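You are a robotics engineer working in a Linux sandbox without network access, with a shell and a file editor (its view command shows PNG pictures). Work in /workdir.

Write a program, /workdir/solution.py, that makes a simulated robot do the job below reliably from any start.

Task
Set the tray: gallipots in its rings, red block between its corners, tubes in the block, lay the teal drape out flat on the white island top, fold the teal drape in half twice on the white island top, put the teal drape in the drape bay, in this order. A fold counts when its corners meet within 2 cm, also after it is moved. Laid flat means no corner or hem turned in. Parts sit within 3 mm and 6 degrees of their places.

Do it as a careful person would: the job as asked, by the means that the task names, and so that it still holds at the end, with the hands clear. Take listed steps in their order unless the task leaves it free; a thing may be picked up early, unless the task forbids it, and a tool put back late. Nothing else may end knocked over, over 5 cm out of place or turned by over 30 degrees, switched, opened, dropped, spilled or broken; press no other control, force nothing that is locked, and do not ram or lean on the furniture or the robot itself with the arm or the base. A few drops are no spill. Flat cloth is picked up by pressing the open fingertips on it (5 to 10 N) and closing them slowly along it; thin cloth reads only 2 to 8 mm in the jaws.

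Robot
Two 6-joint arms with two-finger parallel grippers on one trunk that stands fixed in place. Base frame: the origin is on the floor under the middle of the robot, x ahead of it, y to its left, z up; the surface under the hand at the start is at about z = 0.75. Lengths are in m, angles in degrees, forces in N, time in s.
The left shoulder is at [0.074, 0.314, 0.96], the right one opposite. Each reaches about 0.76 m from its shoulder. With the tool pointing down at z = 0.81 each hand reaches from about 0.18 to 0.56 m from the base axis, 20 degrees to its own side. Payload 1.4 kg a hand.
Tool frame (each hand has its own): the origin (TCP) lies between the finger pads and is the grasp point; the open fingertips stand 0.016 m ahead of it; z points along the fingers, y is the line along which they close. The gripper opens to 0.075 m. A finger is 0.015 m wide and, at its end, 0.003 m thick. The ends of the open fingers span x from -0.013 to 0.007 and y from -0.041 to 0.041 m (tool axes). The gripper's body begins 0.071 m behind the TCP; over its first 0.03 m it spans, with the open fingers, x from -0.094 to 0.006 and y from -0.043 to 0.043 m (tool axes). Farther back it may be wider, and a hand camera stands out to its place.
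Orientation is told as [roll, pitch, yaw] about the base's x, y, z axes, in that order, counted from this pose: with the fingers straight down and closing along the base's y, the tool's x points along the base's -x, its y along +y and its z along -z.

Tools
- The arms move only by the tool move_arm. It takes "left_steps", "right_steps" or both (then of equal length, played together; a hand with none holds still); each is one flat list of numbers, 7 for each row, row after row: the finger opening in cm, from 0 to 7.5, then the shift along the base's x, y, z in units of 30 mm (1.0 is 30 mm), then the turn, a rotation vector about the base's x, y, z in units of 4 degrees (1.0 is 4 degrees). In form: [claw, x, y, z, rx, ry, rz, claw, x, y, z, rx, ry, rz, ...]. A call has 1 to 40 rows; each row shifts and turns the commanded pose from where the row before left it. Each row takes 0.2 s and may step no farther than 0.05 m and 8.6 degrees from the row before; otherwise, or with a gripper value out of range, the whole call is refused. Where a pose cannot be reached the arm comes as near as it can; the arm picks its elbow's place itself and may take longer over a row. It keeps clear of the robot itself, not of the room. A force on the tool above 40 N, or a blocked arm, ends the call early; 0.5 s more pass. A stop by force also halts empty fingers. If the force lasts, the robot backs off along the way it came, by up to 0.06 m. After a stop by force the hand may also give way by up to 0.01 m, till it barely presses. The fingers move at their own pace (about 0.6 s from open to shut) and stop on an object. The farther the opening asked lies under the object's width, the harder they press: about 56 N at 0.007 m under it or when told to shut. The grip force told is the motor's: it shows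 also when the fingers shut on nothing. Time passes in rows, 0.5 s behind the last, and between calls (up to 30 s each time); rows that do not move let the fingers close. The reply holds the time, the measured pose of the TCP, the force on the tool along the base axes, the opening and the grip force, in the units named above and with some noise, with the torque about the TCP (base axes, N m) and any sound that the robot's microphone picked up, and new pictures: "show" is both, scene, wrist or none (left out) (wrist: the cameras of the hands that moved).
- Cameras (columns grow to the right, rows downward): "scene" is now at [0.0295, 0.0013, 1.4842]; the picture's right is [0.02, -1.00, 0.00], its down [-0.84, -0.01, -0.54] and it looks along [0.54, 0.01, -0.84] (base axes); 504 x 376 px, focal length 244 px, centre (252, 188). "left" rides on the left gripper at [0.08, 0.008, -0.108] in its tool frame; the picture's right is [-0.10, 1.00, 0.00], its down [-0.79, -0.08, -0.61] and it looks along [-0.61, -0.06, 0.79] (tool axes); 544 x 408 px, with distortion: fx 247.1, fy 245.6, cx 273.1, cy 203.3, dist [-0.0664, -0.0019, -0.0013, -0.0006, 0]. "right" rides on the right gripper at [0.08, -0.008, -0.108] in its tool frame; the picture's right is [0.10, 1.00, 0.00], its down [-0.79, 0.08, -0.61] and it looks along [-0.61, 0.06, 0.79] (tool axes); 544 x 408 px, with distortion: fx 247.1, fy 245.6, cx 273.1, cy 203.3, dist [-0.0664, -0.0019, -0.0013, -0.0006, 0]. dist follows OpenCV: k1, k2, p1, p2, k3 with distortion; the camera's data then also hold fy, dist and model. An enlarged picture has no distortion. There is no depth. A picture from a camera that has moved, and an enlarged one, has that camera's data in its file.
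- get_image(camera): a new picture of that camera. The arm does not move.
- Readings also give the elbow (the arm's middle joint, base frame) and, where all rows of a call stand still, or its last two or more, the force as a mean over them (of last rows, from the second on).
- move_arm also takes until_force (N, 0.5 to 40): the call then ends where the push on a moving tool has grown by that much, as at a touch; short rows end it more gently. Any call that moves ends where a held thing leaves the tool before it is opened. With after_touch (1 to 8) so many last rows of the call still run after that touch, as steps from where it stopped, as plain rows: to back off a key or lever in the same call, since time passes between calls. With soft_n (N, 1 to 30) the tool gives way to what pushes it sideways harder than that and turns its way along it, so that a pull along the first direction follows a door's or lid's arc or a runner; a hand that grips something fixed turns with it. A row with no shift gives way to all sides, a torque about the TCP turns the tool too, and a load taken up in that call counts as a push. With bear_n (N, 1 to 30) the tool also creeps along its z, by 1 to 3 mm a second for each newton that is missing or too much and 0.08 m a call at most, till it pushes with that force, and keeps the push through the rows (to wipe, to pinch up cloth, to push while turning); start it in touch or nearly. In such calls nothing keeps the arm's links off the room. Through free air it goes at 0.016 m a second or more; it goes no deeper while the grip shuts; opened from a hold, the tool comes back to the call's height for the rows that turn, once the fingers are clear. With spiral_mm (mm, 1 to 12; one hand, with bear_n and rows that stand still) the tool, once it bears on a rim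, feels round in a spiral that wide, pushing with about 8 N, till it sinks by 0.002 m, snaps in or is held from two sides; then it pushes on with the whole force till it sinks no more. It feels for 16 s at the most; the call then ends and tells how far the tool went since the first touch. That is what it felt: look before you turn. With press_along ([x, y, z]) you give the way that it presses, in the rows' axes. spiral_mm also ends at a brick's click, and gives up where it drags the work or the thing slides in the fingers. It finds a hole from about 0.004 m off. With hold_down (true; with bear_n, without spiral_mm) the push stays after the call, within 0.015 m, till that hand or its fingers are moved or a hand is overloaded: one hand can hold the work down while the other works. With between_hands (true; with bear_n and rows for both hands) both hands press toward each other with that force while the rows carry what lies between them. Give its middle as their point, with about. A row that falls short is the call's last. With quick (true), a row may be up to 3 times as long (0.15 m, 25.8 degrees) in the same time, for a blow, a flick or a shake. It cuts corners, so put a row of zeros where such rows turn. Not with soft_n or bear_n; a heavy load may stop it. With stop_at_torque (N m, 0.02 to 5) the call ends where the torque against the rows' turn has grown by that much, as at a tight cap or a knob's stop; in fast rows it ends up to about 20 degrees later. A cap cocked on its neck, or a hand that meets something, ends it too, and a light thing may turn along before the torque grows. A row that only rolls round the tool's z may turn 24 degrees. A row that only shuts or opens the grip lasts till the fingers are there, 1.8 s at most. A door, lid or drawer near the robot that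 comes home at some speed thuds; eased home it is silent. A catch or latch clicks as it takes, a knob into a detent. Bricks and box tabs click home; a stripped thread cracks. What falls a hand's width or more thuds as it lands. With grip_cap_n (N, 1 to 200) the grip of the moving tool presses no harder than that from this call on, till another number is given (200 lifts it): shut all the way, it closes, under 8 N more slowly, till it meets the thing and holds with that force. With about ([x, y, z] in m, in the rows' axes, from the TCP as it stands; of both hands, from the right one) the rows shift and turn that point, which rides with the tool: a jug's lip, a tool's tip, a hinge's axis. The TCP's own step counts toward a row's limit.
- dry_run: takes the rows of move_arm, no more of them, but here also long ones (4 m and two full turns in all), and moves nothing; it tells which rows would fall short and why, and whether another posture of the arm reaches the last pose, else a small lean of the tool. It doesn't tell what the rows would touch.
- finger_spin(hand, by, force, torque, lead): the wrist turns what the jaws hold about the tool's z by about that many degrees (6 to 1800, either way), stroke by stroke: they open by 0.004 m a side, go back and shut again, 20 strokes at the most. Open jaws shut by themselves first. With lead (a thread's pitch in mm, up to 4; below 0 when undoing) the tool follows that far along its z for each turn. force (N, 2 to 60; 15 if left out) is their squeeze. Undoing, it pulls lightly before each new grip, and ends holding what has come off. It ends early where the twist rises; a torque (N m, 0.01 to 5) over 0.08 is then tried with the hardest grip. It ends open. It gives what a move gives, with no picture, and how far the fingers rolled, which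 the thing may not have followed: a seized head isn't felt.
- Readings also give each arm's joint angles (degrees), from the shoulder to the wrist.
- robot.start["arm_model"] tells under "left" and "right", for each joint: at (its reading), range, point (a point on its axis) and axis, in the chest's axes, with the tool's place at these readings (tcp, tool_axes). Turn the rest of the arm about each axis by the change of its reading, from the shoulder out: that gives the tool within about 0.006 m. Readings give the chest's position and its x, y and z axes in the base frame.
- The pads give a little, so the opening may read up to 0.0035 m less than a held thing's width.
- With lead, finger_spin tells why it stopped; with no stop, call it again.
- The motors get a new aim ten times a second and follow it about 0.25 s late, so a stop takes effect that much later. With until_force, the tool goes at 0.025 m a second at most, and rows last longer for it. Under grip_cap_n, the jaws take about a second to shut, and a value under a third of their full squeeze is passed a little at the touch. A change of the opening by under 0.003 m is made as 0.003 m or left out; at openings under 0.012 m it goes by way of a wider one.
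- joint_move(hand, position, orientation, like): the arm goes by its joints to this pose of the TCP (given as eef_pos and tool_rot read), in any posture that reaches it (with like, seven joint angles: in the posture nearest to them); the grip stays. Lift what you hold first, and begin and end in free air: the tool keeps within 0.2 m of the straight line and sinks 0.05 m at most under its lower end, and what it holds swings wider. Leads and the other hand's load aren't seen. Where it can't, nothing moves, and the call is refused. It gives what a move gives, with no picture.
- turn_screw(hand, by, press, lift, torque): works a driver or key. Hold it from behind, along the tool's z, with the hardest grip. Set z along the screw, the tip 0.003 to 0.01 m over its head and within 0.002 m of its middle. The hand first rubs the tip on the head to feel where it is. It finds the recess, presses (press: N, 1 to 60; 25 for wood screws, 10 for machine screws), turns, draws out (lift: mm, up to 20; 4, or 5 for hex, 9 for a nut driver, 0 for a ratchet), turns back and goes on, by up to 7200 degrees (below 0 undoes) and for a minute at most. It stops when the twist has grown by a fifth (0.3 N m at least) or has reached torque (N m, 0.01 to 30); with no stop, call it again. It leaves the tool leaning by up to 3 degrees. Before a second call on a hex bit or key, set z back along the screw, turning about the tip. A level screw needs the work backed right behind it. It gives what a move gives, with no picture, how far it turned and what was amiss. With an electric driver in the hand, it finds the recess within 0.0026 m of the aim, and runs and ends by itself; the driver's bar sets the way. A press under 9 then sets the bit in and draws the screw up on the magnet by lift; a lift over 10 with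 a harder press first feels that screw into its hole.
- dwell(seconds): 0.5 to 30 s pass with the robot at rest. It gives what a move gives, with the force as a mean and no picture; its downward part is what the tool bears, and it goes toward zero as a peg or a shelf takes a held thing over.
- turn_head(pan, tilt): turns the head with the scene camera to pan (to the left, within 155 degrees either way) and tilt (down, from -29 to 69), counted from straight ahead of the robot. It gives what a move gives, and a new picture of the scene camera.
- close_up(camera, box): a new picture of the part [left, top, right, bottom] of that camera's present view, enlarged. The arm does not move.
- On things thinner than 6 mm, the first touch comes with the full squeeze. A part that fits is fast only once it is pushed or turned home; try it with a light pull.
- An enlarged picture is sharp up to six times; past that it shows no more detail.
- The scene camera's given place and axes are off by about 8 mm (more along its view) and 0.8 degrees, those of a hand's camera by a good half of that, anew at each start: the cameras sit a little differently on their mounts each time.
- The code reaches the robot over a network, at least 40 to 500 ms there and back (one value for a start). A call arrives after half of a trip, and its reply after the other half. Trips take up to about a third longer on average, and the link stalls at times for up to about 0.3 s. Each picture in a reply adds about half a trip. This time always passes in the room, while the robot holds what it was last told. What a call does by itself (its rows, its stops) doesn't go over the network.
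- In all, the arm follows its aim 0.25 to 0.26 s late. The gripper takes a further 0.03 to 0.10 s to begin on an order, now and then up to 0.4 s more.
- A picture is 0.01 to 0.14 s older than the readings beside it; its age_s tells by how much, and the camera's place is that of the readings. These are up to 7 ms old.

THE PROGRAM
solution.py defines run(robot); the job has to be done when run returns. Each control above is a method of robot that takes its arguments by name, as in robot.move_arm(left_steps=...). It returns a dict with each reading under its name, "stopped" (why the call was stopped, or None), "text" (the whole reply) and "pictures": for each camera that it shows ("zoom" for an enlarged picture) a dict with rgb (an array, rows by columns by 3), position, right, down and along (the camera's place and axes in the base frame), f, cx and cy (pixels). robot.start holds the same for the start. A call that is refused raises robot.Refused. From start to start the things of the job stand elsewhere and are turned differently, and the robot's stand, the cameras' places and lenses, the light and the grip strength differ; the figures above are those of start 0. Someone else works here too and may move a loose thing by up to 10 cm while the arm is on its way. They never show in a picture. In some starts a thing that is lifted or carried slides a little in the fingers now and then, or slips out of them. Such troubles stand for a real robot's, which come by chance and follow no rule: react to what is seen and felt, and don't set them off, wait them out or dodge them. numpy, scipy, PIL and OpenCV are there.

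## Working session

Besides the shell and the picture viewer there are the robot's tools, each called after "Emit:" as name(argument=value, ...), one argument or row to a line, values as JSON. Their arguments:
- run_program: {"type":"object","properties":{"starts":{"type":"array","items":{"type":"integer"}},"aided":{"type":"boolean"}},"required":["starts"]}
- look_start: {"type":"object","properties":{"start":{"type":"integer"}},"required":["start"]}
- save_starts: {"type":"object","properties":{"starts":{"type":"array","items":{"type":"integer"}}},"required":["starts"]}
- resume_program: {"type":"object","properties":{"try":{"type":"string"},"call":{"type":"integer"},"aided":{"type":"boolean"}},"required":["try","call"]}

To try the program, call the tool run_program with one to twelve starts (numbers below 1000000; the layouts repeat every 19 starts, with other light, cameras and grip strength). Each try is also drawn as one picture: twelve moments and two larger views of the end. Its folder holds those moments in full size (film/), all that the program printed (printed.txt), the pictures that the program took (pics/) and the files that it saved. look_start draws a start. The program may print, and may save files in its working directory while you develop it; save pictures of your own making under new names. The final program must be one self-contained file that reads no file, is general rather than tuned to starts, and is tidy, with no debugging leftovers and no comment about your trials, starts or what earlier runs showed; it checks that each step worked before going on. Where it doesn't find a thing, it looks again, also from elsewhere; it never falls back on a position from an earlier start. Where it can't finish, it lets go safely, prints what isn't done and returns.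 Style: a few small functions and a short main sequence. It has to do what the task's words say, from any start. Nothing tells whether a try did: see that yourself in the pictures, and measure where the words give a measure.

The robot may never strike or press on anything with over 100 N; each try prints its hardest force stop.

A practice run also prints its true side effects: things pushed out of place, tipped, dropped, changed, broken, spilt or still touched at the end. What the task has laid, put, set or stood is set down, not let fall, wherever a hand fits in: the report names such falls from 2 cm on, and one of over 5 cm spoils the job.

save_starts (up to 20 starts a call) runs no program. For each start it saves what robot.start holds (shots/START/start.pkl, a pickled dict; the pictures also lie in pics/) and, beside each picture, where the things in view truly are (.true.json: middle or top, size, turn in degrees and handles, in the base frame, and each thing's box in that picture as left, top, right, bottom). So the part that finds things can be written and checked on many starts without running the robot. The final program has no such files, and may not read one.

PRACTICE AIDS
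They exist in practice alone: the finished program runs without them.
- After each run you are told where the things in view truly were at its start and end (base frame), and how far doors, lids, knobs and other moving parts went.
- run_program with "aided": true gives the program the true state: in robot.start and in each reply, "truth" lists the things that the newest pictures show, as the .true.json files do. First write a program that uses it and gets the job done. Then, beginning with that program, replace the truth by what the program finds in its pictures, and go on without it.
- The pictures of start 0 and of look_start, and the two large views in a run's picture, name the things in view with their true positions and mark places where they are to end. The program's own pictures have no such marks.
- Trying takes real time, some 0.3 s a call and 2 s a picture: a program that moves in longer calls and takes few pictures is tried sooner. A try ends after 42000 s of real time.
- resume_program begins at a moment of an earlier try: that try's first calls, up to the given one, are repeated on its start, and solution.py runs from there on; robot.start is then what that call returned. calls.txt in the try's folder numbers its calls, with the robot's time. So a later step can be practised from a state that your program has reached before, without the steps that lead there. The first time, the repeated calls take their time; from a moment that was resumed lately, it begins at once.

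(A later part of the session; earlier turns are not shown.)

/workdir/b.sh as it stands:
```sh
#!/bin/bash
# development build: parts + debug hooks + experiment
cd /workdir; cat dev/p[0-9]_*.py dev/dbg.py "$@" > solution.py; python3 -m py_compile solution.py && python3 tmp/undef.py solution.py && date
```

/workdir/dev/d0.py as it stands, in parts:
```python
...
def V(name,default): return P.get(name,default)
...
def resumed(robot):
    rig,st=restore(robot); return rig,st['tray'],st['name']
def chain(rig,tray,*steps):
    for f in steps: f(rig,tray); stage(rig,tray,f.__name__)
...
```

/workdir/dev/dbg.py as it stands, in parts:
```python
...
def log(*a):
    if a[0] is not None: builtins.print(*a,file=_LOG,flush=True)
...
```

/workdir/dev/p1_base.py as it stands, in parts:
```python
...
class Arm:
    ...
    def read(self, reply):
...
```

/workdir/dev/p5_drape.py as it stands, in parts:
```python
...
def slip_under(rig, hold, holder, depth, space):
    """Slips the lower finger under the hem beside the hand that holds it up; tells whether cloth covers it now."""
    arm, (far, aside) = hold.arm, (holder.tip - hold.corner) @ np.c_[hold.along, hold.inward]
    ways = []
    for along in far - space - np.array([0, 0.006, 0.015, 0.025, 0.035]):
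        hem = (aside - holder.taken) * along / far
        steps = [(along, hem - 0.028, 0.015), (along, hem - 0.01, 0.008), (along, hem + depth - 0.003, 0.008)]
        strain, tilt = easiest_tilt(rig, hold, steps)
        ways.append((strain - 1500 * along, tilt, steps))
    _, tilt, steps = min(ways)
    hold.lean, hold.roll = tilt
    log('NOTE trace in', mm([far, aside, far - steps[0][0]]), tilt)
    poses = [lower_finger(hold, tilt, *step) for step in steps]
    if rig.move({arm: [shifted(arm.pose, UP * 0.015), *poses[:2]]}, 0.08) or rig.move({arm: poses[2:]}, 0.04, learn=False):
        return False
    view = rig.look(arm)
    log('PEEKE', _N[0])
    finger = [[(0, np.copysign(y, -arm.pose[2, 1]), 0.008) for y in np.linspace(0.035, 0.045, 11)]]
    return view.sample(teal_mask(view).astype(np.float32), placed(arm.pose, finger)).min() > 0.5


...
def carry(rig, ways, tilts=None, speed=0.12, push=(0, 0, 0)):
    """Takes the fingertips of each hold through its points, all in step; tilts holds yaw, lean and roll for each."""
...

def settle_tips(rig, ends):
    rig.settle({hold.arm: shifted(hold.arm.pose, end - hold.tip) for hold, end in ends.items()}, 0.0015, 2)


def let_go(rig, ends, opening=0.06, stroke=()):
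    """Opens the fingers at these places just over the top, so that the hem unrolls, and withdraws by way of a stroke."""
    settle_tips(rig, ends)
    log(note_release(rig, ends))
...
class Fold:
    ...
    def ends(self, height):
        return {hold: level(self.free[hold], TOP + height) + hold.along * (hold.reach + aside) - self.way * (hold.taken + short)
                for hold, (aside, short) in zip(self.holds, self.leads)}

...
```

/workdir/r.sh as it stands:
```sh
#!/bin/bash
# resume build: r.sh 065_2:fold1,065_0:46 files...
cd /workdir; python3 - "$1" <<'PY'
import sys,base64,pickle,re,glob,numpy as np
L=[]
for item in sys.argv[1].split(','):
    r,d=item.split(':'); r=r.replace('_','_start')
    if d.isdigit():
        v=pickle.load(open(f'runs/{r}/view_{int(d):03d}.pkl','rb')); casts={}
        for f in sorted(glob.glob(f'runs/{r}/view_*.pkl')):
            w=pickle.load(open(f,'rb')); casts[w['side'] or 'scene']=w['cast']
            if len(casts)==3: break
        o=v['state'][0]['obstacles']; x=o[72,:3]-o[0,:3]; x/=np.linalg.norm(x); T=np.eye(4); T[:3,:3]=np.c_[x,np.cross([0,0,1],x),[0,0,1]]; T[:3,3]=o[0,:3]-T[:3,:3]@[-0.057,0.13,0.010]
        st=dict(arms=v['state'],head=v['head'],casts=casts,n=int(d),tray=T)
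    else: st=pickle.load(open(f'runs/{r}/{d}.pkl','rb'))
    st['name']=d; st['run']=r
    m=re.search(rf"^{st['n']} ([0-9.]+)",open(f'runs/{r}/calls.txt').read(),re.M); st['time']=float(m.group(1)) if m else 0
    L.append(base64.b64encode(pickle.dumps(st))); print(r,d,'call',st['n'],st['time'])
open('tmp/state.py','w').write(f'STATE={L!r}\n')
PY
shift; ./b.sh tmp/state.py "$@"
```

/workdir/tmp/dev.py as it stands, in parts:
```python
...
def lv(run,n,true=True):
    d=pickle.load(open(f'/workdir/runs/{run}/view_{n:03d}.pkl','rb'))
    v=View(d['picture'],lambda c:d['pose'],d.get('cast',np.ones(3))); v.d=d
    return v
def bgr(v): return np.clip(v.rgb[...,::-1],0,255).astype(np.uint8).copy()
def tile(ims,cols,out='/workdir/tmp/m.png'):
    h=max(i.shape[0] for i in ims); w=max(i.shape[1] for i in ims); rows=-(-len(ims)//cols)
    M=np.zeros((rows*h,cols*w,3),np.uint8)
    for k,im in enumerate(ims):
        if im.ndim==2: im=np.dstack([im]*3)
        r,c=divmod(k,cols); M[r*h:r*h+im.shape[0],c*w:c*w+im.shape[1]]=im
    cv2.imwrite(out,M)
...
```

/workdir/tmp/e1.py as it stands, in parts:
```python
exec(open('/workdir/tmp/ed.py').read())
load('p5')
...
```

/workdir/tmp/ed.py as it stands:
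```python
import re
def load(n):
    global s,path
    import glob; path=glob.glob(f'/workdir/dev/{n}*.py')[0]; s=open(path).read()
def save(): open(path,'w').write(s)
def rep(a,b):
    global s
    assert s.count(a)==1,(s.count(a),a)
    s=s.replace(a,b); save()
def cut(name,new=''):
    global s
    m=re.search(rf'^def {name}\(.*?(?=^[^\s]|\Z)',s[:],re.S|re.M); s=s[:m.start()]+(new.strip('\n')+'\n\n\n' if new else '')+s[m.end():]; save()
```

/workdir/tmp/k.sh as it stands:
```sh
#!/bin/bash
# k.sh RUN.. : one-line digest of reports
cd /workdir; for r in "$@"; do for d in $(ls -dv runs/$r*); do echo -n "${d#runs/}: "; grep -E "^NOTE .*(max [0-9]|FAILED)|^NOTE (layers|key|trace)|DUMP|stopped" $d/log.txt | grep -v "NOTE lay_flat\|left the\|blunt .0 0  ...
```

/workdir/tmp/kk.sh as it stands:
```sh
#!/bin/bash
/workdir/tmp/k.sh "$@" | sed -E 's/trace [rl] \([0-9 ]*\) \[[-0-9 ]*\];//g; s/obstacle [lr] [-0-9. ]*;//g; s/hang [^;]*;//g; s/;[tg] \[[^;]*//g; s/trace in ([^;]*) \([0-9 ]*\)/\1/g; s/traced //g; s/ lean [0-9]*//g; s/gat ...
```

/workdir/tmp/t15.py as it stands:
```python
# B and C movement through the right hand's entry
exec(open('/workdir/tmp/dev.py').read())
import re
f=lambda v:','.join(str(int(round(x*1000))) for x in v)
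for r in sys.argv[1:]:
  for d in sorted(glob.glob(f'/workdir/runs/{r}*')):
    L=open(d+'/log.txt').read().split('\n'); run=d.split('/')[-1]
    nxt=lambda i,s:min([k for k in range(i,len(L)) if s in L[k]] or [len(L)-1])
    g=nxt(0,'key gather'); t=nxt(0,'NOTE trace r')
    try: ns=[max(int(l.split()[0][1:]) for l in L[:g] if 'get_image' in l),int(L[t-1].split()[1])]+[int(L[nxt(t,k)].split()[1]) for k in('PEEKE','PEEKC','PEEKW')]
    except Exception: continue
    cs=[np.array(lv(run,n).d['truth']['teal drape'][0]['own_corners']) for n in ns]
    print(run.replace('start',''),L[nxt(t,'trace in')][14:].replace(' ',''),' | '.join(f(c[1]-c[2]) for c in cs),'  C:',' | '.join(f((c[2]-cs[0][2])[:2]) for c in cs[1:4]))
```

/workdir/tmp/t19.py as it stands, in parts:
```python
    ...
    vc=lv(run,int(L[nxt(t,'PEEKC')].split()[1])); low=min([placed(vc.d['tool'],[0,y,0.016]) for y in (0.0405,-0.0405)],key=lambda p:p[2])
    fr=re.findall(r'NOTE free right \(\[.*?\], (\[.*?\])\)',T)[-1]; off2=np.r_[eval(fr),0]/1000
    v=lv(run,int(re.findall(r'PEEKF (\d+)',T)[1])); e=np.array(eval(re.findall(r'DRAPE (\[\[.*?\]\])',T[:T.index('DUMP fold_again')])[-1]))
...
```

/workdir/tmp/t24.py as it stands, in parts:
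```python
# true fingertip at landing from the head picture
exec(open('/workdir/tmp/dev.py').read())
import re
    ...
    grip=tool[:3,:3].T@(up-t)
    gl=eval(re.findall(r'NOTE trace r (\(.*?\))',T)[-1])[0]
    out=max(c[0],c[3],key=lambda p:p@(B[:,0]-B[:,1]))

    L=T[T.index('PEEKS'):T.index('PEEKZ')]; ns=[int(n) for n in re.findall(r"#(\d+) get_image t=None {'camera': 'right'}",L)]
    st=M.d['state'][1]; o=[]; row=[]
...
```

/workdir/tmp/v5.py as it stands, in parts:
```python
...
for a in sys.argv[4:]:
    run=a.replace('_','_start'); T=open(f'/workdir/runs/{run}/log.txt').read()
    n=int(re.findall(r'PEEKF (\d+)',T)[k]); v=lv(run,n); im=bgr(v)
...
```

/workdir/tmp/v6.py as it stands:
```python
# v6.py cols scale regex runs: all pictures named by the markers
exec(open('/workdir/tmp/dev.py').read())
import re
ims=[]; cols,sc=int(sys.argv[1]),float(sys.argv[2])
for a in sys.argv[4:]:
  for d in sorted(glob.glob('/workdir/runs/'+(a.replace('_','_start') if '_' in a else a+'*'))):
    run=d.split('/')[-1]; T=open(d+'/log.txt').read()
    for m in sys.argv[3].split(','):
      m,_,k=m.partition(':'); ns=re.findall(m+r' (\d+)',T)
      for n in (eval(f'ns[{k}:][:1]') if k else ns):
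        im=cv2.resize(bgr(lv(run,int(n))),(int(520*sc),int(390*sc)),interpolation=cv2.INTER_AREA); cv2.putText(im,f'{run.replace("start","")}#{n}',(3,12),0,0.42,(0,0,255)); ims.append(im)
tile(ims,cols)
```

View /workdir/tmp/m.png

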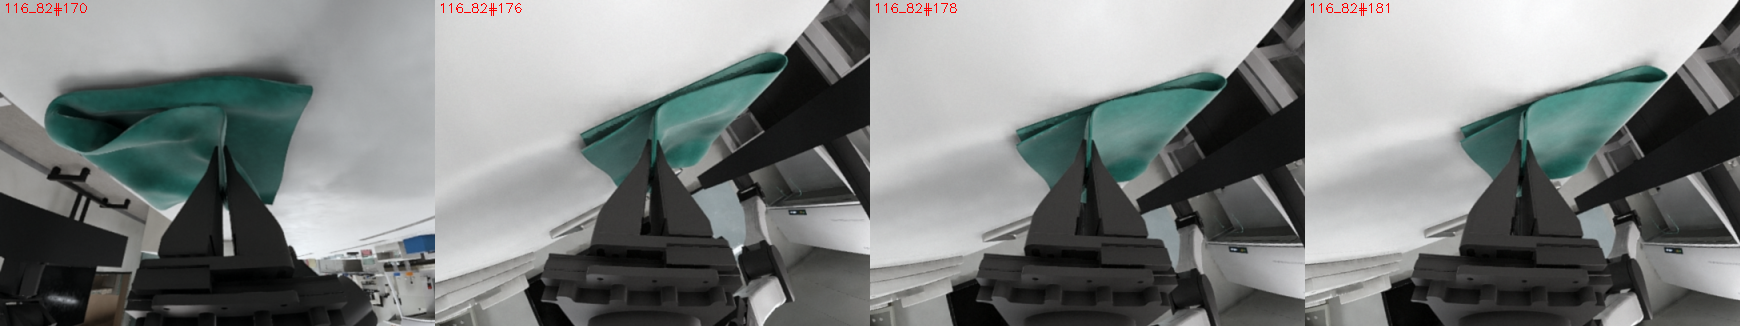

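```bash
cd /workdir && tmp/kk.sh 116 | cut -c1-900; for d in runs/116*; do echo $d; awk '/key traced l/{f=1} f' $d/log.txt | grep "free right" | sed 's/NOTE free right//' | tr -d '\n '; echo; done
```

```text
116_82: V 1;@21;@51;fold_once [-11 0 22,-2 13 19] max 24;@86;turned [0 10 21,13 1 19] max 23;@98;G 28 [12. 16.];[174 43 40];r 25;[149 52 48];l 25;home [15 -4 1];home [8 -1 -1];FAILED Failed("a place is out of the left arms reach") settle 436 move 412 aims 287;
116_98: V 1;@23;@62;lip 144;[-57 -22 37,0 12 16] max 71;fold_once [-2 3 8,0 12 15] max 19;@106;turned [4 2 7,12 -1 15] max 19;@120;G 32 [ 6. 15.];[160 59 40];r 24;[148 43 54];l 24;home [6 -6 -5];home [1 -1 0];fold_again [3 1 2,0 0 3,-3 -8 4] max 11;@216;p [3 1 2,-1 -1 3,-5 -9 4] max 12;s [3 1 2,-2 -1 3,-5 -8 4] max 12;G 48 [11. 17.];h [3 1 2,-1 -1 3,-5 -8 4] max 12;c [1 4 2,-2 5 3,-9 -5 4] max 13;bay [-118 -105,97 138];b [1 5 2,-3 6 3,-10 -4 4] max 14;stow [1 5 2,-3 6 3,-10 -4 4] max 14;@271;
116_100: V 1;@21;@54;fold_once [9 -4 11,6 4 14] max 15;@93;turned [-4 -9 11,3 -5 13] max 14;@105;G 32 [20. 13.];[145 50 40];r 21;[130 51 48];l 24;home [1 -5 0];home [-1 1 0];fold_again [-1 -12 2,3 17 3,-8 -15 4] max 33;@203;p [-2 -12 2,3 17 3,-17 -15 3] max 37;s [-2 -12 2,5 17 3,-18 -15 3] max 39;G 35 [17. 13.];h [-2 -12 2,6 16 3,-20 -13 4] max 38;c [-4 -8 2,10 19 3,-23 -6 4] max 41;bay [-107 -108,108 123];b [-4 -9 2,10 19 3,-22 -7 4] max 41;stow [-4 -9 2,10 19 3,-22 -7 4] max 41;@258;
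116_104: V 1;@21;@52;fold_once [-7 -5 17,0 2 12] max 19;@91;turned [-5 5 18,3 -1 11] max 19;@103;G 2 [13. 10.];[173 43 40];r 17;missed;[174 47 40];r 24;[159 42 73];l 65;missed;[155 47 73];l 24;clearance 0.029;home [5 2 -1];home [2 -3 0];home [0 1 1];fold_again [-5 -8 3,6 7 1,-5 -5 7] max 18;@228;p [-5 -7 2,4 6 2,-7 -6 7] max 17;s [-5 -8 2,4 6 2,-8 -7 7] max 18;G 48 [11. 15.];h [-4 -8 2,5 6 3,-7 -6 7] max 17;c [-5 -5 2,6 10 3,-7 -1 8] max 18;bay [-102 -97,112 117];b [-5 -5 2,6 9 3,-7 -2 8] max 17;stow [-5 -5 2,6 9 3,-7 -2 8] max 17;@278;
116_106: V 1;@21;@52;lip 235;[-62 -35 31,2 8 16] max 77;fold_once [-12 -15 14,2 7 16] max 23;@96;turned [-14 11 15,7 -2 15] max 23;@108;G 22 [12. 12.];[176 39 40];r 26;[144 46 54];l 75;missed;[137 49 48];l 24;home [2 0 -3];fold_again [-11 -9 1,0 -7 1,-12 -18 5] max 22;@217;p [-9 -8 3,-3 -5 4,-15 -17 5] max 23;s [-9 -8 3,-3 -5 4,-15 -17 5] max 23;G 24 [12. 10.];h [-9 -8 3,-3 -5 3,-16 -16 5] max 23;c [-7 -6 3,1 -2 3,-15 -13 4] max 20;bay [-93 -107,117 116];b [-7 -5 3,1 -1 4,-15 -13 4] max 20;stow [-7 -5 3,1 -1 4,-15 -13 4] max 20;@266;
116_107: V 1;@21;@52;lip 175;[-60 -22 32,10 16 11] max 71;fold_once [-2 -6 18,11 15 11] max 21;@96;turned [-6 2 18,15 -12 10] max 21;@108;G 32 [10. 15.];[162 41 40];r 25;[140 54 48];l 25;home [8 -3 1];home [3 -2 3];home [-1 -1 0];fold_again [-1 -7 1,-1 -10 3,-3 0 5] max 10;@207;p [-1 -7 1,-1 -10 3,-5 0 6] max 11;s [-1 -7 1,-1 -10 3,-5 -1 6] max 10;G 29 [15. 13.];h [1 -6 2,1 -10 3,-5 -1 7] max 11;c [2 -4 2,3 -6 3,-7 2 6] max 13;bay [-100 -96,98 122];b [2 -3 2,3 -5 3,-7 3 6] max 13;stow [2 -3 2,3 -5 3,-7 3 6] max 13;@255;
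116_108: V 1;@23;@64;fold_once [-51 -27 36,6 10 15] max 68;@99;turned [-1 -4 16,9 -7 15] max 18;@111;G 29 [10. 12.];[152 51 40];r 25;[147 45 54];l 25;home [4 -2 -1];home [0 -3 0];home [1 -5 0];fold_again [-4 -10 1,1 -10 2,-2 3 8] max 14;@212;p [-4 -10 1,1 -10 1,-1 3 8] max 15;s [-3 -10 1,2 -10 2,-12 9 7] max 24;G 32 [13. 15.];h [-4 -10 1,1 -11 2,-11 8 7] max 23;c [-2 -10 2,3 -12 3,-11 -6 6] max 15;bay [-106 -116,123 116];b [-2 -10 2,3 -12 4,-11 -6 6] max 15;stow [-2 -10 2,3 -12 4,-11 -6 6] max 15;@259;
116_109: V 1;@21;@52;fold_once [-9 0 19,0 8 14] max 21;@87;turned [2 4 15,7 0 13] max 15;@99;G 24 [ 7. 14.];[174 47 40];r 24;[160 40 83];l 24;home [6 -6 -2];home [2 -2 1];fold_again [2 0 2,-3 -2 3,-8 -11 4] max 14;@193;p [2 0 2,-3 -2 3,-9 -10 4] max 14;s [3 0 2,-2 -2 3,-8 -10 4] max 15;G 42 [13. 16.];h [3 1 2,-3 -1 3,-9 -10 4] max 16;c [3 3 2,-2 1 3,-11 -8 5] max 18;bay [-103 -104,106 118];b [4 2 2,-1 1 3,-11 -8 5] max 18;stow [4 2 2,-1 1 3,-11 -8 5] max 18;@245;
116_110: V 1;@21;@60;fold_once [-14 -5 27,3 7 15] max 30;@99;turned [-2 11 25,7 -3 15] max 27;@111;G 25 [ 8. 13.];[168 45 40];r 18;missed;[165 51 40];r 18;missed;RETRY the drapes corner could not be taken between the fingers;G 4 [ 8. 13.];[145 59 40];missed;[139 61 40];missed;RETRY the drapes corner could not be taken between the fingers;draw 52;G 32 [10. 16.];[156 53 40];r 18;missed;[151 56 40];r 18;missed;FAILED Slipped("the drapes corner could not be taken between the fingers") fold_again 1820 take_end 1804 take_corner 1492;
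116_111: V 1;@21;@60;fold_once [-17 1 19,6 13 14] max 25;@97;turned [4 13 19,11 -8 14] max 23;@109;G 32 [16. 12.];[162 53 40];r 28;[142 43 54];l 24;home [2 0 3];fold_again [3 -7 1,8 -12 2,-4 -11 21] max 24;@207;p [2 -7 1,9 -13 2,-7 -13 21] max 25;s [2 -7 1,8 -13 1,-7 -13 19] max 24;G 32 [14. 13.];h [3 -7 1,9 -13 2,-10 -12 21] max 26;c [2 -4 2,9 -10 2,-7 -9 16] max 21;bay [-99 -100,95 123];b [3 -3 2,9 -9 2,-6 -9 15] max 19;stow [3 -3 2,9 -9 2,-6 -9 15] max 19;@258;
116_112: V 1;@21;@63;fold_once [-7 1 20,6 10 11] max 21;@98;turned [1 6 20,9 -6 11] max 20;@110;G 24 [10. 10.];[170 41 40];r 24;[145 54 48];l 24;home [3 0 -1];home [1 0 0];fold_again [1 -6 2,2 -8 3,-4 -5 6] max 8;@204;p [1 -6 2,2 -8 3,-7 -5 5] max 9;s [2 -6 2,2 -9 3,-6 -6 5] max 9;G 31 [18. 13.];h [2 -6 2,3 -8 3,-8 -6 5] max 11;c [3 -2 2,3 -5 3,-9 -1 5] max 12;bay [-97 -97,102 118];b [3 -3 2,3 -5 3,-9 -1 5] max 12;stow [3 -3 2,3 -5 3,-9 -1 5] max 12;@254;
116_113: V 1;@21;@58;fold_once [-11 0 22,4 11 16] max 24;@93;turned [2 8 21,10 -6 16] max 22;@105;G 38 [10. 13.];[158 47 40];r 26;[153 50 48];l 26;home [4 -1 0];home [2 0 0];fold_again [5 -1 2,-4 -8 1,-8 -5 7] max 14;@205;p [5 -1 2,-4 -8 1,-9 -5 8] max 15;s [5 -1 2,-4 -8 1,-9 -5 8] max 15;G 35 [11. 12.];h [5 -1 2,-4 -8 2,-12 -4 8] max 18;c [6 2 1,-4 -1 3,-15 2 9] max 22;bay [-96 -98,102 121];b [6 2 1,-3 -1 3,-15 2 8] max 22;stow [6 2 1,-3 -1 3,-15 2 8] max 22;@253;
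runs/116_start100
([-15,35],[-9,-3])([3,0],[-6,-3])([0,0],[-6,-3])([0,-1],[-7,-4])([1,4],[-5,1])([0,-4],[-6,-2])None
runs/116_start104
None([-7,9],[-11,-11])([1,-1],[-10,-12])([-1,-2],[-3,-5])([2,0],[-1,-5])([2,1],[0,-4])([1,-2],[0,-5])([0,0],[0,-6])
runs/116_start106
([-12,29],[-3,-3])([1,0],[-1,-3])([1,-2],[0,-5])([-1,-3],[-1,-8])([1,-3],[1,-11])([0,-1],[-1,-12])
runs/116_start107
([-13,45],[-16,26])([4,2],[-7,24])([5,-20],[-6,8])([-5,-8],[-7,2])([2,-3],[-4,-1])([0,-1],[-5,-1])([1,-1],[-4,-2])([0,-1],[-4,-3])
runs/116_start108
None([-22,-2],[1,-8])([-3,-2],[-1,-10])([1,3],[5,3])([-5,1],[0,4])([-1,-2],[-2,-6])([1,-3],[-1,-5])([0,-4],[-1,-8])
runs/116_start109
([-8,20],[-12,2])([4,3],[-8,5])([1,-1],[-7,4])([-3,-7],[-15,-4])([7,2],[-8,-2])([2,-1],[-8,-4])([2,-2],[-7,-6])
runs/116_start110

runs/116_start111
NoneNone([-6,-1],[-8,-14])([-1,-2],[-3,-16])([-10,2],[-12,-13])([0,0],[-13,-11])
runs/116_start112
([-9,33],[4,20])([4,-14],[8,6])([3,-1],[11,5])([-3,-6],[10,0])([-2,-1],[8,-1])([0,1],[8,-1])([0,0],[8,0])
runs/116_start113
([1,33],[10,16])None([4,-19],[14,-3])([-5,-10],[4,-15])([8,0],[12,-14])([0,0],[7,-15])([1,0],[7,-15])
runs/116_start82
([-3,11],[-2,-5])([-1,-1],[-2,-7])([-1,2],[-4,-5])([0,-5],[1,-10])([-7,-4],[-6,-15])([9,-3],[-3,-14])([11,-3],[-5,-19])
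runs/116_start98
([-8,29],[-21,5])([1,-1],[-20,4])([1,-3],[-19,1])([-1,-2],[-18,0])([0,-1],[-18,-1])([1,-3],[-19,-4])([2,-1],[-17,-5])
```

```bash
cd /workdir && cat > tmp/v7.py <<'EOF'
# v7.py scale run_start...: R's corner view and entry view
exec(open('/workdir/tmp/dev.py').read())
ims=[]; sc=float(sys.argv[1])
for a in sys.argv[2:]:
    run=a.replace('_','_start'); L=open(f'/workdir/runs/{run}/log.txt').read().split('\n')
    nxt=lambda i,s:min([k for k in range(i,len(L)) if s in L[k]] or [len(L)-1])
    t=nxt(0,'NOTE trace r')
    for n in [int(L[t-1].split()[1]),int(L[nxt(t,'get_image')].split()[0][1:]),int(L[nxt(t,'PEEKE')].split()[1])]:
        im=cv2.resize(bgr(lv(run,n)),(int(544*sc),int(408*sc)),interpolation=cv2.INTER_AREA); cv2.putText(im,f'{a}#{n}',(3,12),0,0.42,(0,0,255)); ims.append(im)
tile(ims,3)
EOF
python3 tmp/v7.py 1 116_100 116_110 116_112
```

```text
(no output)
```

View /workdir/tmp/m.png

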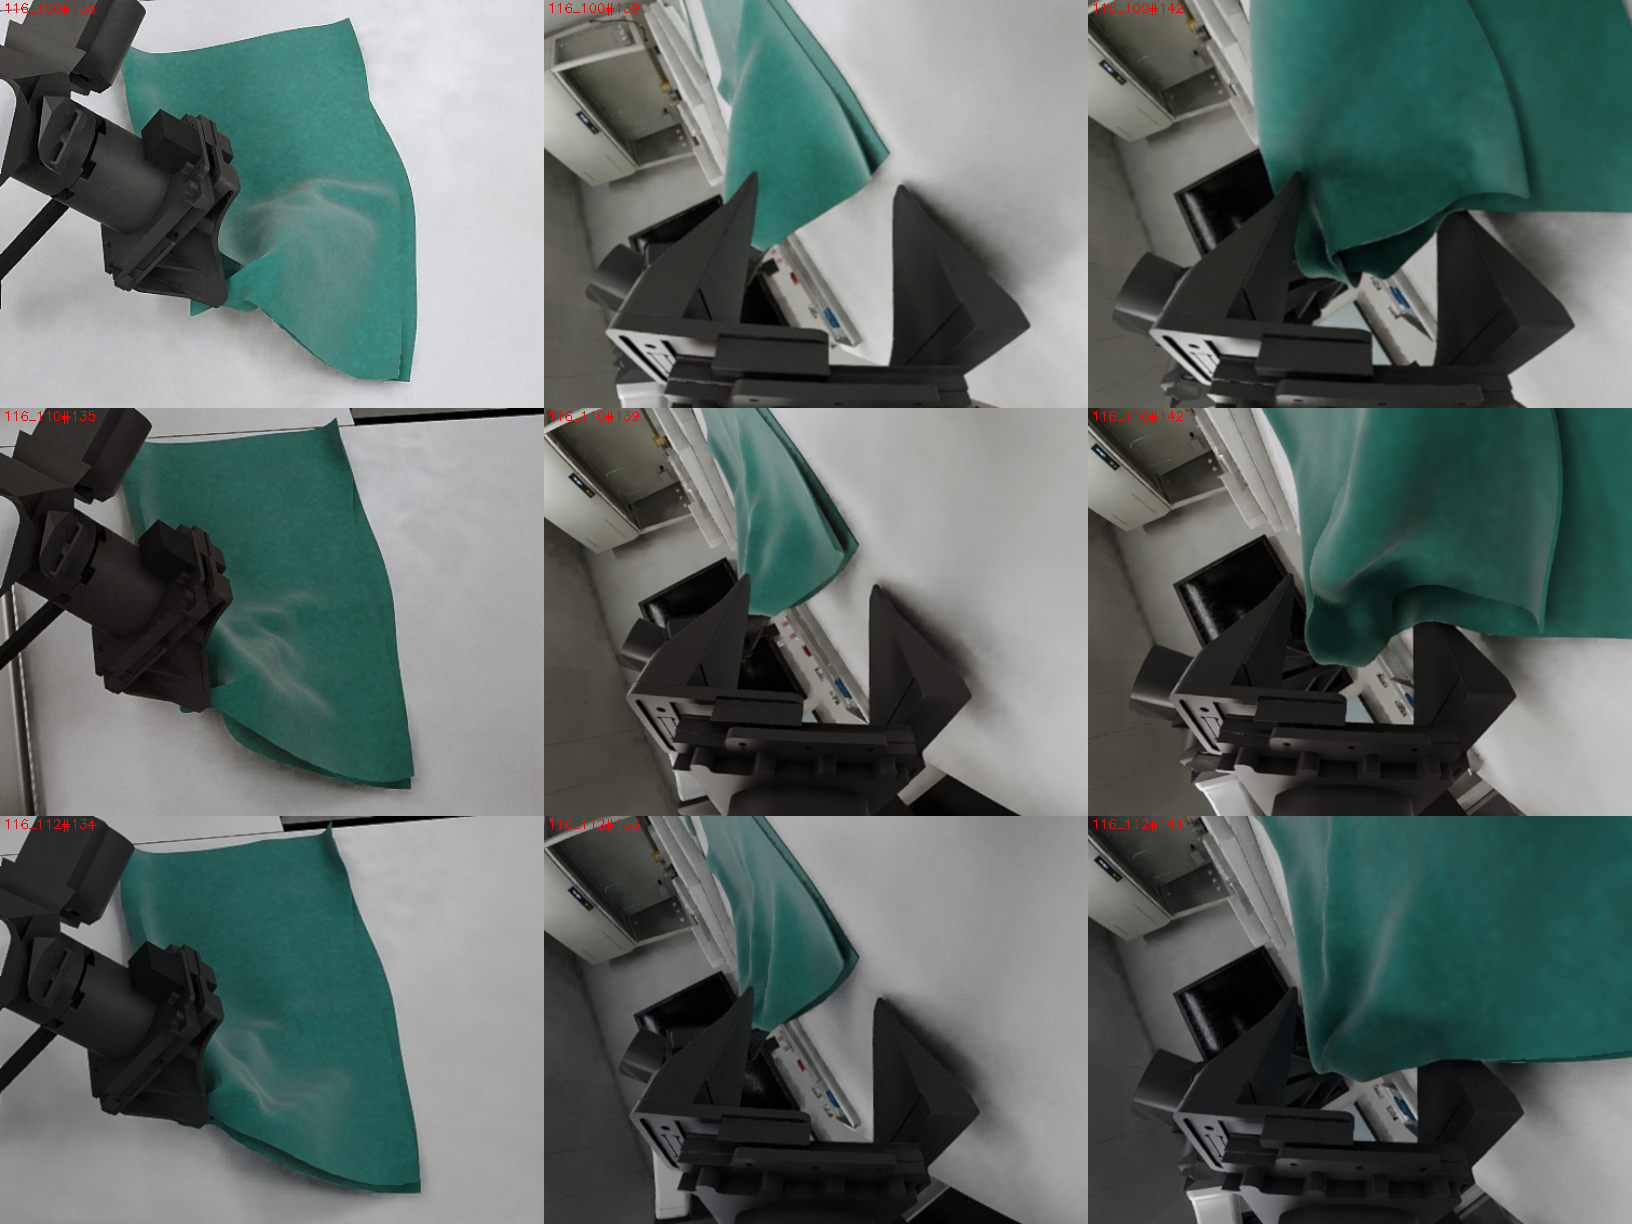

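```bash
cd /workdir && cp dev/p5_drape.py tmp/p5_116.py && grep -n "def backed" -A5 dev/p3_parts.py && grep -n "withdraw" dev/p*.py && python3 - <<'EOF'
exec(open('tmp/ed.py').read())
load('p5')
rep('''        steps = [(along, hem - 0.028, 0.015), (along, hem - 0.01, 0.008), (along, hem + depth - 0.003, 0.008)]''',
'''        steps = [(along, hem + inward, up) for inward, up in ((-0.035, 0.012), (-0.02, V('entry_up', 0.001)), (depth - 0.003, V('entry_up', 0.001)))]''')
cut('settle_tips','''
def settle_tips(rig, ends):
    for _ in range(2):
        off = {hold: [end] for hold, end in ends.items() if np.linalg.norm(end - hold.tip) > 0.0015}
        if off:
            carry(rig, off)
''')
EOF
cat > dev/e47.py <<'EOF'
P['play']=0.04; P['lift']=0.068
@guarded
def run(robot):
    rig,tray,name=resumed(robot); chain(rig,tray,*[fold_once,turn_strip,fold_again,stow][['lay_flat','fold_once','turned','fold_again'].index(name):3])
EOF
./r.sh 116_100:turned,116_110:turned,116_104:turned,116_111:turned,116_82:turned,116_98:turned,116_113:turned,116_108:turned dev/d0.py dev/e47.py
```

```text
202:def backed(hand, distance):
203-    return shifted(hand, unit(UP - hand[:3, 2]) * distance)
204-
205-
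206-def easiest(arm, options):
207-    """The first of some lists of poses that the arm takes at ease, else the least awkward one."""
dev/p3_parts.py:421:def withdraw(rig, arm):
dev/p3_parts.py:444:            withdraw(rig, hand)
dev/p5_drape.py:240:    """Opens the fingers at these places just over the top, so that the hem unrolls, and withdraws by way of a stroke."""
dev/p6_main.py:14:    for step in (lambda: set_down(rig), lambda: withdraw(rig, rig.right), lambda: withdraw(rig, rig.left)):
116_start100 turned call 105 206.9
116_start110 turned call 111 226.9
116_start104 turned call 103 204.3
116_start111 turned call 109 209.5
116_start82 turned call 98 195.4
116_start98 turned call 120 242.7
116_start113 turned call 105 241.0
116_start108 turned call 111 247.7
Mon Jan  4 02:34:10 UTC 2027
```

Emit:
resume_program(
  try="116_start100",
  call=105,
  aided=true,
)

```text
start 100: the program ran to its end; ended at 304 s after 48 calls; force stops 2, the hardest at 47 N; side effects: et drape is still touched; picture: runs/117_start100/film.png
truly, at the start (base frame, m): steel gallipot middle [0.297, 0.436, 0.765], turned -108.0 degrees; steel gallipot middle [0.391, 0.409, 0.765], turned -100.0 degrees; red tube block middle [0.505, 0.425, 0.764], turned -90.0 degrees; flushing tube middle [0.578, 0.427, 0.794], turned -68.0 degrees; flushing tube middle [0.619, 0.443, 0.794], turned -68.0 degrees; teal drape middle [0.461, -0.187, 0.756], its own corners [[0.399, -0.021, 0.751], [0.286, -0.355, 0.751], [0.508, -0.327, 0.751], [0.617, -0.009, 0.751]], 48% lying open; white island top top [0.525, -0.115, 0.75], turned -90.0 degrees; drape bay top [0.536, 0.23, 0.754], turned -90.0 degrees; transfer tray middle [0.478, 0.23, 0.76], turned -90.0 degrees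; island labels drawer middle [0.41, 0.165, 0.617], slid to 0.0 (shut 0.0, open 0.361)
truly, at the end (base frame, m): steel gallipot middle [0.297, 0.436, 0.765], turned -108.0 degrees; steel gallipot middle [0.391, 0.409, 0.765], turned -100.0 degrees; red tube block middle [0.505, 0.425, 0.764], turned -90.0 degrees; flushing tube middle [0.578, 0.427, 0.794], turned -68.0 degrees; flushing tube middle [0.619, 0.443, 0.794], turned -68.0 degrees; teal drape middle [0.596, -0.19, 0.769], its own corners [[0.76, -0.302, 0.762], [0.437, -0.199, 0.765], [0.432, -0.208, 0.751], [0.764, -0.293, 0.751]], 41% lying open; white island top top [0.525, -0.115, 0.75], turned -90.0 degrees; transfer tray middle [0.478, 0.23, 0.76], turned -90.0 degrees; island labels drawer middle [0.41, 0.165, 0.617], slid to 0.0 (shut 0.0, open 0.361); yellow carry incubator lid middle [0.379, -0.855, 0.913], turned to -0.0 degrees (shut 0.0, open 95.0); island denuding drawer middle [0.41, -0.445, 0.617], slid to 0.0 (shut 0.0, open 0.361); yellow carry incubator middle [0.39, -0.855, 0.838], turned 90.0 degrees; island fourth cable flap middle [0.858, 0.037, 0.742], turned to -0.0 degrees (shut 0.0, open 95.0)
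truly, parts that move: island labels drawer slides from 0 (shut) to 361 (open) mm: 0 at the start, 0 to 0 on the way, 0 at the end; island denuding drawer slides from 0 (shut) to 361 (open) mm: 0 at the start, 0 to 0 on the way, 0 at the end; island tissue drawer slides from 0 (shut) to 361 (open) mm: 0 at the start, 0 to 0 on the way, 0 at the end; island fourth cable flap turns from 0 (shut) to 95 (open) degrees: -0 at the start, -0 to -0 on the way, -0 at the end; island blocks drawer slides from 0 (shut) to 361 (open) mm: 0 at the start, 0 to 0 on the way, 0 at the end; island third cable flap turns from 0 (shut) to 95 (open) degrees: -0 at the start, -0 to -0 on the way, -0 at the end; yellow carry incubator lid turns from 0 (shut) to 95 (open) degrees: -0 at the start, -0 to -0 on the way, -0 at the end
```

Emit:
resume_program(
  try="116_start110",
  call=111,
  aided=true,
)

```text
start 110: the program ran to its end; ended at 398 s after 111 calls; force stops 1, the hardest at 40 N; side effects: none; picture: runs/118_start110/film.png
truly, at the start (base frame, m): steel gallipot middle [0.284, 0.257, 0.765], turned -91.0 degrees; steel gallipot middle [0.36, 0.287, 0.765], turned 32.0 degrees; red tube block middle [0.437, 0.266, 0.764], turned -104.0 degrees; flushing tube middle [0.498, 0.283, 0.794], turned -99.0 degrees; flushing tube middle [0.542, 0.276, 0.794], turned -99.0 degrees; teal drape middle [0.414, -0.339, 0.756], its own corners [[0.265, -0.245, 0.751], [0.379, -0.579, 0.751], [0.537, -0.422, 0.751], [0.43, -0.102, 0.751]], 48% lying open; white island top top [0.475, -0.265, 0.75], turned -90.0 degrees; drape bay top [0.486, 0.08, 0.754], turned -90.0 degrees; transfer tray middle [0.428, 0.08, 0.76], turned -90.0 degrees; island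 labels drawer middle [0.36, 0.015, 0.617], slid to 0.0 (shut 0.0, open 0.361); white tube stand middle [0.52, 0.279, 0.763], turned -99.0 degrees
truly, at the end (base frame, m): steel gallipot middle [0.284, 0.257, 0.765], turned -91.0 degrees; steel gallipot middle [0.36, 0.287, 0.765], turned 32.0 degrees; red tube block middle [0.437, 0.266, 0.764], turned -104.0 degrees; flushing tube middle [0.498, 0.283, 0.794], turned -99.0 degrees; flushing tube middle [0.542, 0.276, 0.794], turned -99.0 degrees; teal drape middle [0.386, -0.199, 0.756], its own corners [[0.475, -0.296, 0.753], [0.479, -0.285, 0.754], [0.473, -0.295, 0.756], [0.474, -0.293, 0.751]], 26% lying open; white island top top [0.475, -0.265, 0.75], turned -90.0 degrees; drape bay top [0.486, 0.08, 0.754], turned -90.0 degrees; island denuding drawer middle [0.36, -0.595, 0.617], slid to 0.0 (shut 0.0, open 0.361); white tube stand middle [0.52, 0.279, 0.763], turned -99.0 degrees
truly, parts that move: island labels drawer slides from 0 (shut) to 361 (open) mm: 0 at the start, 0 to 0 on the way, 0 at the end; island denuding drawer slides from 0 (shut) to 361 (open) mm: 0 at the start, 0 to 0 on the way, 0 at the end; island tissue drawer slides from 0 (shut) to 361 (open) mm: 0 at the start, 0 to 0 on the way, 0 at the end; island blocks drawer slides from 0 (shut) to 361 (open) mm: 0 at the start, 0 to 0 on the way, 0 at the end; island third cable flap turns from 0 (shut) to 95 (open) degrees: -0 at the start, -0 to -0 on the way, -0 at the end; island fourth cable flap turns from 0 (shut) to 95 (open) degrees: -0 at the start, -0 to -0 on the way, -0 at the end
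```

Emit:
resume_program(
  try="116_start111",
  call=109,
  aided=true,
)

```text
start 111: the program ran to its end; ended at 306 s after 50 calls; force stops 2, the hardest at 42 N; side effects: et drape is still touched; picture: runs/119_start111/film.png
truly, at the start (base frame, m): steel gallipot middle [0.262, 0.363, 0.765], turned -61.0 degrees; steel gallipot middle [0.371, 0.385, 0.765], turned -90.0 degrees; red tube block middle [0.444, 0.384, 0.764], turned -98.0 degrees; flushing tube middle [0.533, 0.353, 0.794], turned -83.0 degrees; flushing tube middle [0.577, 0.358, 0.794], turned -83.0 degrees; teal drape middle [0.407, -0.274, 0.756], its own corners [[0.333, -0.114, 0.751], [0.246, -0.456, 0.751], [0.464, -0.411, 0.751], [0.549, -0.084, 0.751]], 48% lying open; white island top top [0.475, -0.165, 0.75], turned -90.0 degrees; drape bay top [0.486, 0.18, 0.754], turned -90.0 degrees; transfer tray middle [0.428, 0.18, 0.76], turned -90.0 degrees; island labels drawer middle [0.36, 0.115, 0.617], slid to 0.0 (shut 0.0, open 0.361)
truly, at the end (base frame, m): steel gallipot middle [0.371, 0.385, 0.765], turned -90.0 degrees; red tube block middle [0.444, 0.384, 0.764], turned -98.0 degrees; teal drape middle [0.595, -0.202, 0.763], its own corners [[0.762, -0.305, 0.771], [0.427, -0.226, 0.766], [0.411, -0.25, 0.751], [0.759, -0.314, 0.751]], 44% lying open; white island top top [0.475, -0.165, 0.75], turned -90.0 degrees; drape bay top [0.486, 0.18, 0.754], turned -90.0 degrees; transfer tray middle [0.428, 0.18, 0.76], turned -90.0 degrees; island labels drawer middle [0.36, 0.115, 0.617], slid to 0.0 (shut 0.0, open 0.361); island fourth cable flap middle [0.808, -0.013, 0.742], turned to -0.0 degrees (shut 0.0, open 95.0); island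 denuding drawer middle [0.36, -0.495, 0.617], slid to 0.0 (shut 0.0, open 0.361); yellow carry incubator lid middle [0.329, -0.905, 0.913], turned to -0.0 degrees (shut 0.0, open 95.0); yellow carry incubator middle [0.34, -0.905, 0.838], turned 90.0 degrees
truly, parts that move: island labels drawer slides from 0 (shut) to 361 (open) mm: 0 at the start, 0 to 0 on the way, 0 at the end; island denuding drawer slides from 0 (shut) to 361 (open) mm: 0 at the start, 0 to 0 on the way, 0 at the end; yellow carry incubator lid turns from 0 (shut) to 95 (open) degrees: -0 at the start, -0 to -0 on the way, -0 at the end; island tissue drawer slides from 0 (shut) to 361 (open) mm: 0 at the start, 0 to 0 on the way, 0 at the end; island blocks drawer slides from 0 (shut) to 361 (open) mm: 0 at the start, 0 to 0 on the way, 0 at the end; island fourth cable flap turns from 0 (shut) to 95 (open) degrees: -0 at the start, -0 to -0 on the way, -0 at the end; island third cable flap turns from 0 (shut) to 95 (open) degrees: -0 at the start, -0 to -0 on the way, -0 at the end
```

Emit:
resume_program(
  try="116_start104",
  call=103,
  aided=true,
)

```text
start 104: the program ran to its end; ended at 308 s after 56 calls; force stops 0; side effects: et drape is still touched; picture: runs/120_start104/film.png
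truly, at the start (base frame, m): steel gallipot middle [0.295, 0.306, 0.765], turned -78.0 degrees; steel gallipot middle [0.361, 0.283, 0.765], turned -91.0 degrees; red tube block middle [0.435, 0.279, 0.764], turned -99.0 degrees; flushing tube middle [0.529, 0.255, 0.794], turned -75.0 degrees; flushing tube middle [0.571, 0.266, 0.794], turned -75.0 degrees; teal drape middle [0.462, -0.344, 0.756], its own corners [[0.314, -0.248, 0.751], [0.423, -0.584, 0.751], [0.583, -0.43, 0.751], [0.482, -0.108, 0.751]], 48% lying open; white island top top [0.475, -0.265, 0.75], turned -90.0 degrees; drape bay top [0.486, 0.08, 0.754], turned -90.0 degrees; transfer tray middle [0.428, 0.08, 0.76], turned -90.0 degrees; island labels drawer middle [0.36, 0.015, 0.617], slid to 0.0 (shut 0.0, open 0.361); white tube stand middle [0.55, 0.261, 0.763], turned -75.0 degrees
truly, at the end (base frame, m): teal drape middle [0.58, -0.233, 0.764], its own corners [[0.745, -0.34, 0.766], [0.439, -0.244, 0.756], [0.392, -0.321, 0.751], [0.751, -0.34, 0.751]], 47% lying open; white island top top [0.475, -0.265, 0.75], turned -90.0 degrees; drape bay top [0.486, 0.08, 0.754], turned -90.0 degrees; transfer tray middle [0.428, 0.08, 0.76], turned -90.0 degrees; island labels drawer middle [0.36, 0.015, 0.617], slid to 0.0 (shut 0.0, open 0.361); island denuding drawer middle [0.36, -0.595, 0.617], slid to 0.0 (shut 0.0, open 0.361); island fourth cable flap middle [0.808, -0.112, 0.742], turned to -0.0 degrees (shut 0.0, open 95.0)
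truly, parts that move: island labels drawer slides from 0 (shut) to 361 (open) mm: 0 at the start, 0 to 0 on the way, 0 at the end; island denuding drawer slides from 0 (shut) to 361 (open) mm: 0 at the start, 0 to 0 on the way, 0 at the end; island tissue drawer slides from 0 (shut) to 361 (open) mm: 0 at the start, 0 to 0 on the way, 0 at the end; island blocks drawer slides from 0 (shut) to 361 (open) mm: 0 at the start, 0 to 0 on the way, 0 at the end; island third cable flap turns from 0 (shut) to 95 (open) degrees: -0 at the start, -0 to -0 on the way, -0 at the end; island fourth cable flap turns from 0 (shut) to 95 (open) degrees: -0 at the start, -0 to -0 on the way, -0 at the end
```

```bash
cd /workdir && for r in 117 118 119 120; do tmp/kk.sh $r | cut -c1-700; done; python3 tmp/t15.py 117 118 119 120; for r in 117_start100 119_start111; do awk '/trace in/{c++} c==1' runs/$r/log.txt | grep "^#\|trace" | head -6 | cut -c1-260; done; python3 tmp/v6.py 4 0.8 PEEKE 117 118 119 120
```

```text
117_100: G 24 [9. 9.];[147 50 40];#140 move_arm t=268.4 stopped in row 6 (right hand): the force on the tool passed its limit at 47 N (the readings are from after the stop); the comman;missed;[132 53 40];#151 move_arm t=294.3 stopped in row 7 (right hand): the force on the tool passed its limit at 40 N (the readings are from after the stop); the comman;missed;FAILED Slipped("the drapes corner could not be taken between the fingers") fold_again 1823 take_end 1807 take_corner 1492;
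118_110: G 29 [12. 14.];[158 50 40];r 22;[163 58 54];#165 move_arm t=318.2 stopped in row 10 (left hand): the force on the tool passed its limit at 40 N (the readings are from after the stop); the comman;missed;[161 75 54];l 25;home [3 2 1];home [-1 7 0];home [-1 8 -1];fold_again [1 -3 2,5 8 3,-1 -2 5] max 11;@222;
119_111: G 32 [14. 8.];[157 59 40];#146 move_arm t=269.6 stopped in row 6 (right hand): the force on the tool passed its limit at 40 N (the readings are from after the stop); the comman;missed;[148 63 40];#157 move_arm t=296.3 stopped in row 7 (right hand): the force on the tool passed its limit at 42 N (the readings are from after the stop); the comman;missed;FAILED Slipped("the drapes corner could not be taken between the fingers") fold_again 1823 take_end 1807 take_corner 1492;
120_104: G 2 [11. 9.];[164 53 40];r 17;missed;[165 59 40];r 17;missed;FAILED Slipped("the drapes corner could not be taken between the fingers") fold_again 1823 take_end 1807 take_corner 1492;
118_110 [158,50,40](36,54) 7,-3,15 | 3,2,10 | 11,15,13 | 3,13,0 | 4,13,-1   C: -11,26 | -4,48 | -2,26
120_104 [164,53,40](36,54) 3,0,11 | 0,9,9 | 3,10,13 | 5,13,18 | 3,12,29   C: -17,28 | -10,64 | -17,19
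NOTE trace in [147, 50, 40] (36, 54)
#139 move_arm t=266.4 | r n=9 at [ 0.4386 -0.1704  0.7971] err [2.9 0.1 5.8][-0.4 -0.4  0.  -0.8 -0.8 -0.5] F[-3.4 -0.2  5.7] w=0.0749 g=0.0 
#140 move_arm t=268.4 | r n=6 at [ 0.4572 -0.1713  0.7909] err [-23.4   2.2  -0.5][-0.5 -0.9  4.8 -3.7 -4.   0.7] F[ 0.1 -0.6 -0.4] w=0.0749 g=0.0  stops so far: 1, the hardest at 47 N stopped in row 6 (right hand): the force on the tool passed its limit at 47
#141 move_arm t=271.3 | r n=11 at [ 0.4091 -0.1699  0.8597] err [-2.6 -2.6 -1.4][ 0.6 -0.6  0.5  0.7  1.8 -0.2] F[ 0.1 -0.5 -1. ] w=0.0749 g=0.2  stops so far: 1, the hardest at 47 N
#142 move_arm t=277.8 | r n=29 at [ 0.1716 -0.5312  0.9329] err [ 1.7 -1.2 -7.3][ 0.5  2.3 -0.6  0.1  0.4  0.1] F[-3.   4.3 -2.4] w=0.0749 g=0.1  stops so far: 1, the hardest at 47 N
#143 move_arm t=278.6 | l n=1 at [ 0.4818 -0.1069  0.8376] err [8.4 5.2 2.4][-0.5 -1.1  1.3 -1.3  1.6 -0. ] F[-6.1  4.2 -0.8] w=0.0024 g=58.3  stops so far: 1, the hardest at 47 N
NOTE trace in [157, 59, 40] (42, 54)
#145 move_arm t=267.7 | r n=9 at [ 0.4374 -0.1831  0.7906] err [ 0.9 -2.9 -0.1][-0.8  0.3 -0.  -0.4 -0.9 -0.3] F[-2.9  0.9  3.8] w=0.0748 g=0.1 
#146 move_arm t=269.6 | r n=6 at [ 0.4609 -0.1829  0.7904] err [-20.4   1.1  -0.8][-0.4 -0.6  4.1 -3.3 -3.   1.2] F[ 0.6 -0.4  0.3] w=0.0752 g=0.1  stops so far: 1, the hardest at 40 N stopped in row 6 (right hand): the force on the tool passed its limit at 40
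#147 move_arm t=272.4 | r n=11 at [ 0.4133 -0.1795  0.8604] err [-2.2 -2.  -0.2][ 0.1 -0.8  0.5  0.7  0.7 -0.1] F[ 0.1 -0.3 -4.4] w=0.0752 g=0.0  stops so far: 1, the hardest at 40 N
#148 move_arm t=278.9 | r n=29 at [ 0.1712 -0.5317  0.9358] err [ 1.3 -1.6 -4.4][ 0.   1.3 -0.4 -0.2 -0.1  0. ] F[-0.8  3.  -0.8] w=0.0752 g=0.1  stops so far: 1, the hardest at 40 N
#149 move_arm t=280.1 | l n=2 at [ 0.4789 -0.12    0.8231] err [  0.5   5.  -12.1][-0.2  0.6  0.9 -0.5  1.2  0.6] F[-10.7   5.4   0.8] w=0.0032 g=50.0  stops so far: 1, the hardest at 40 N
```

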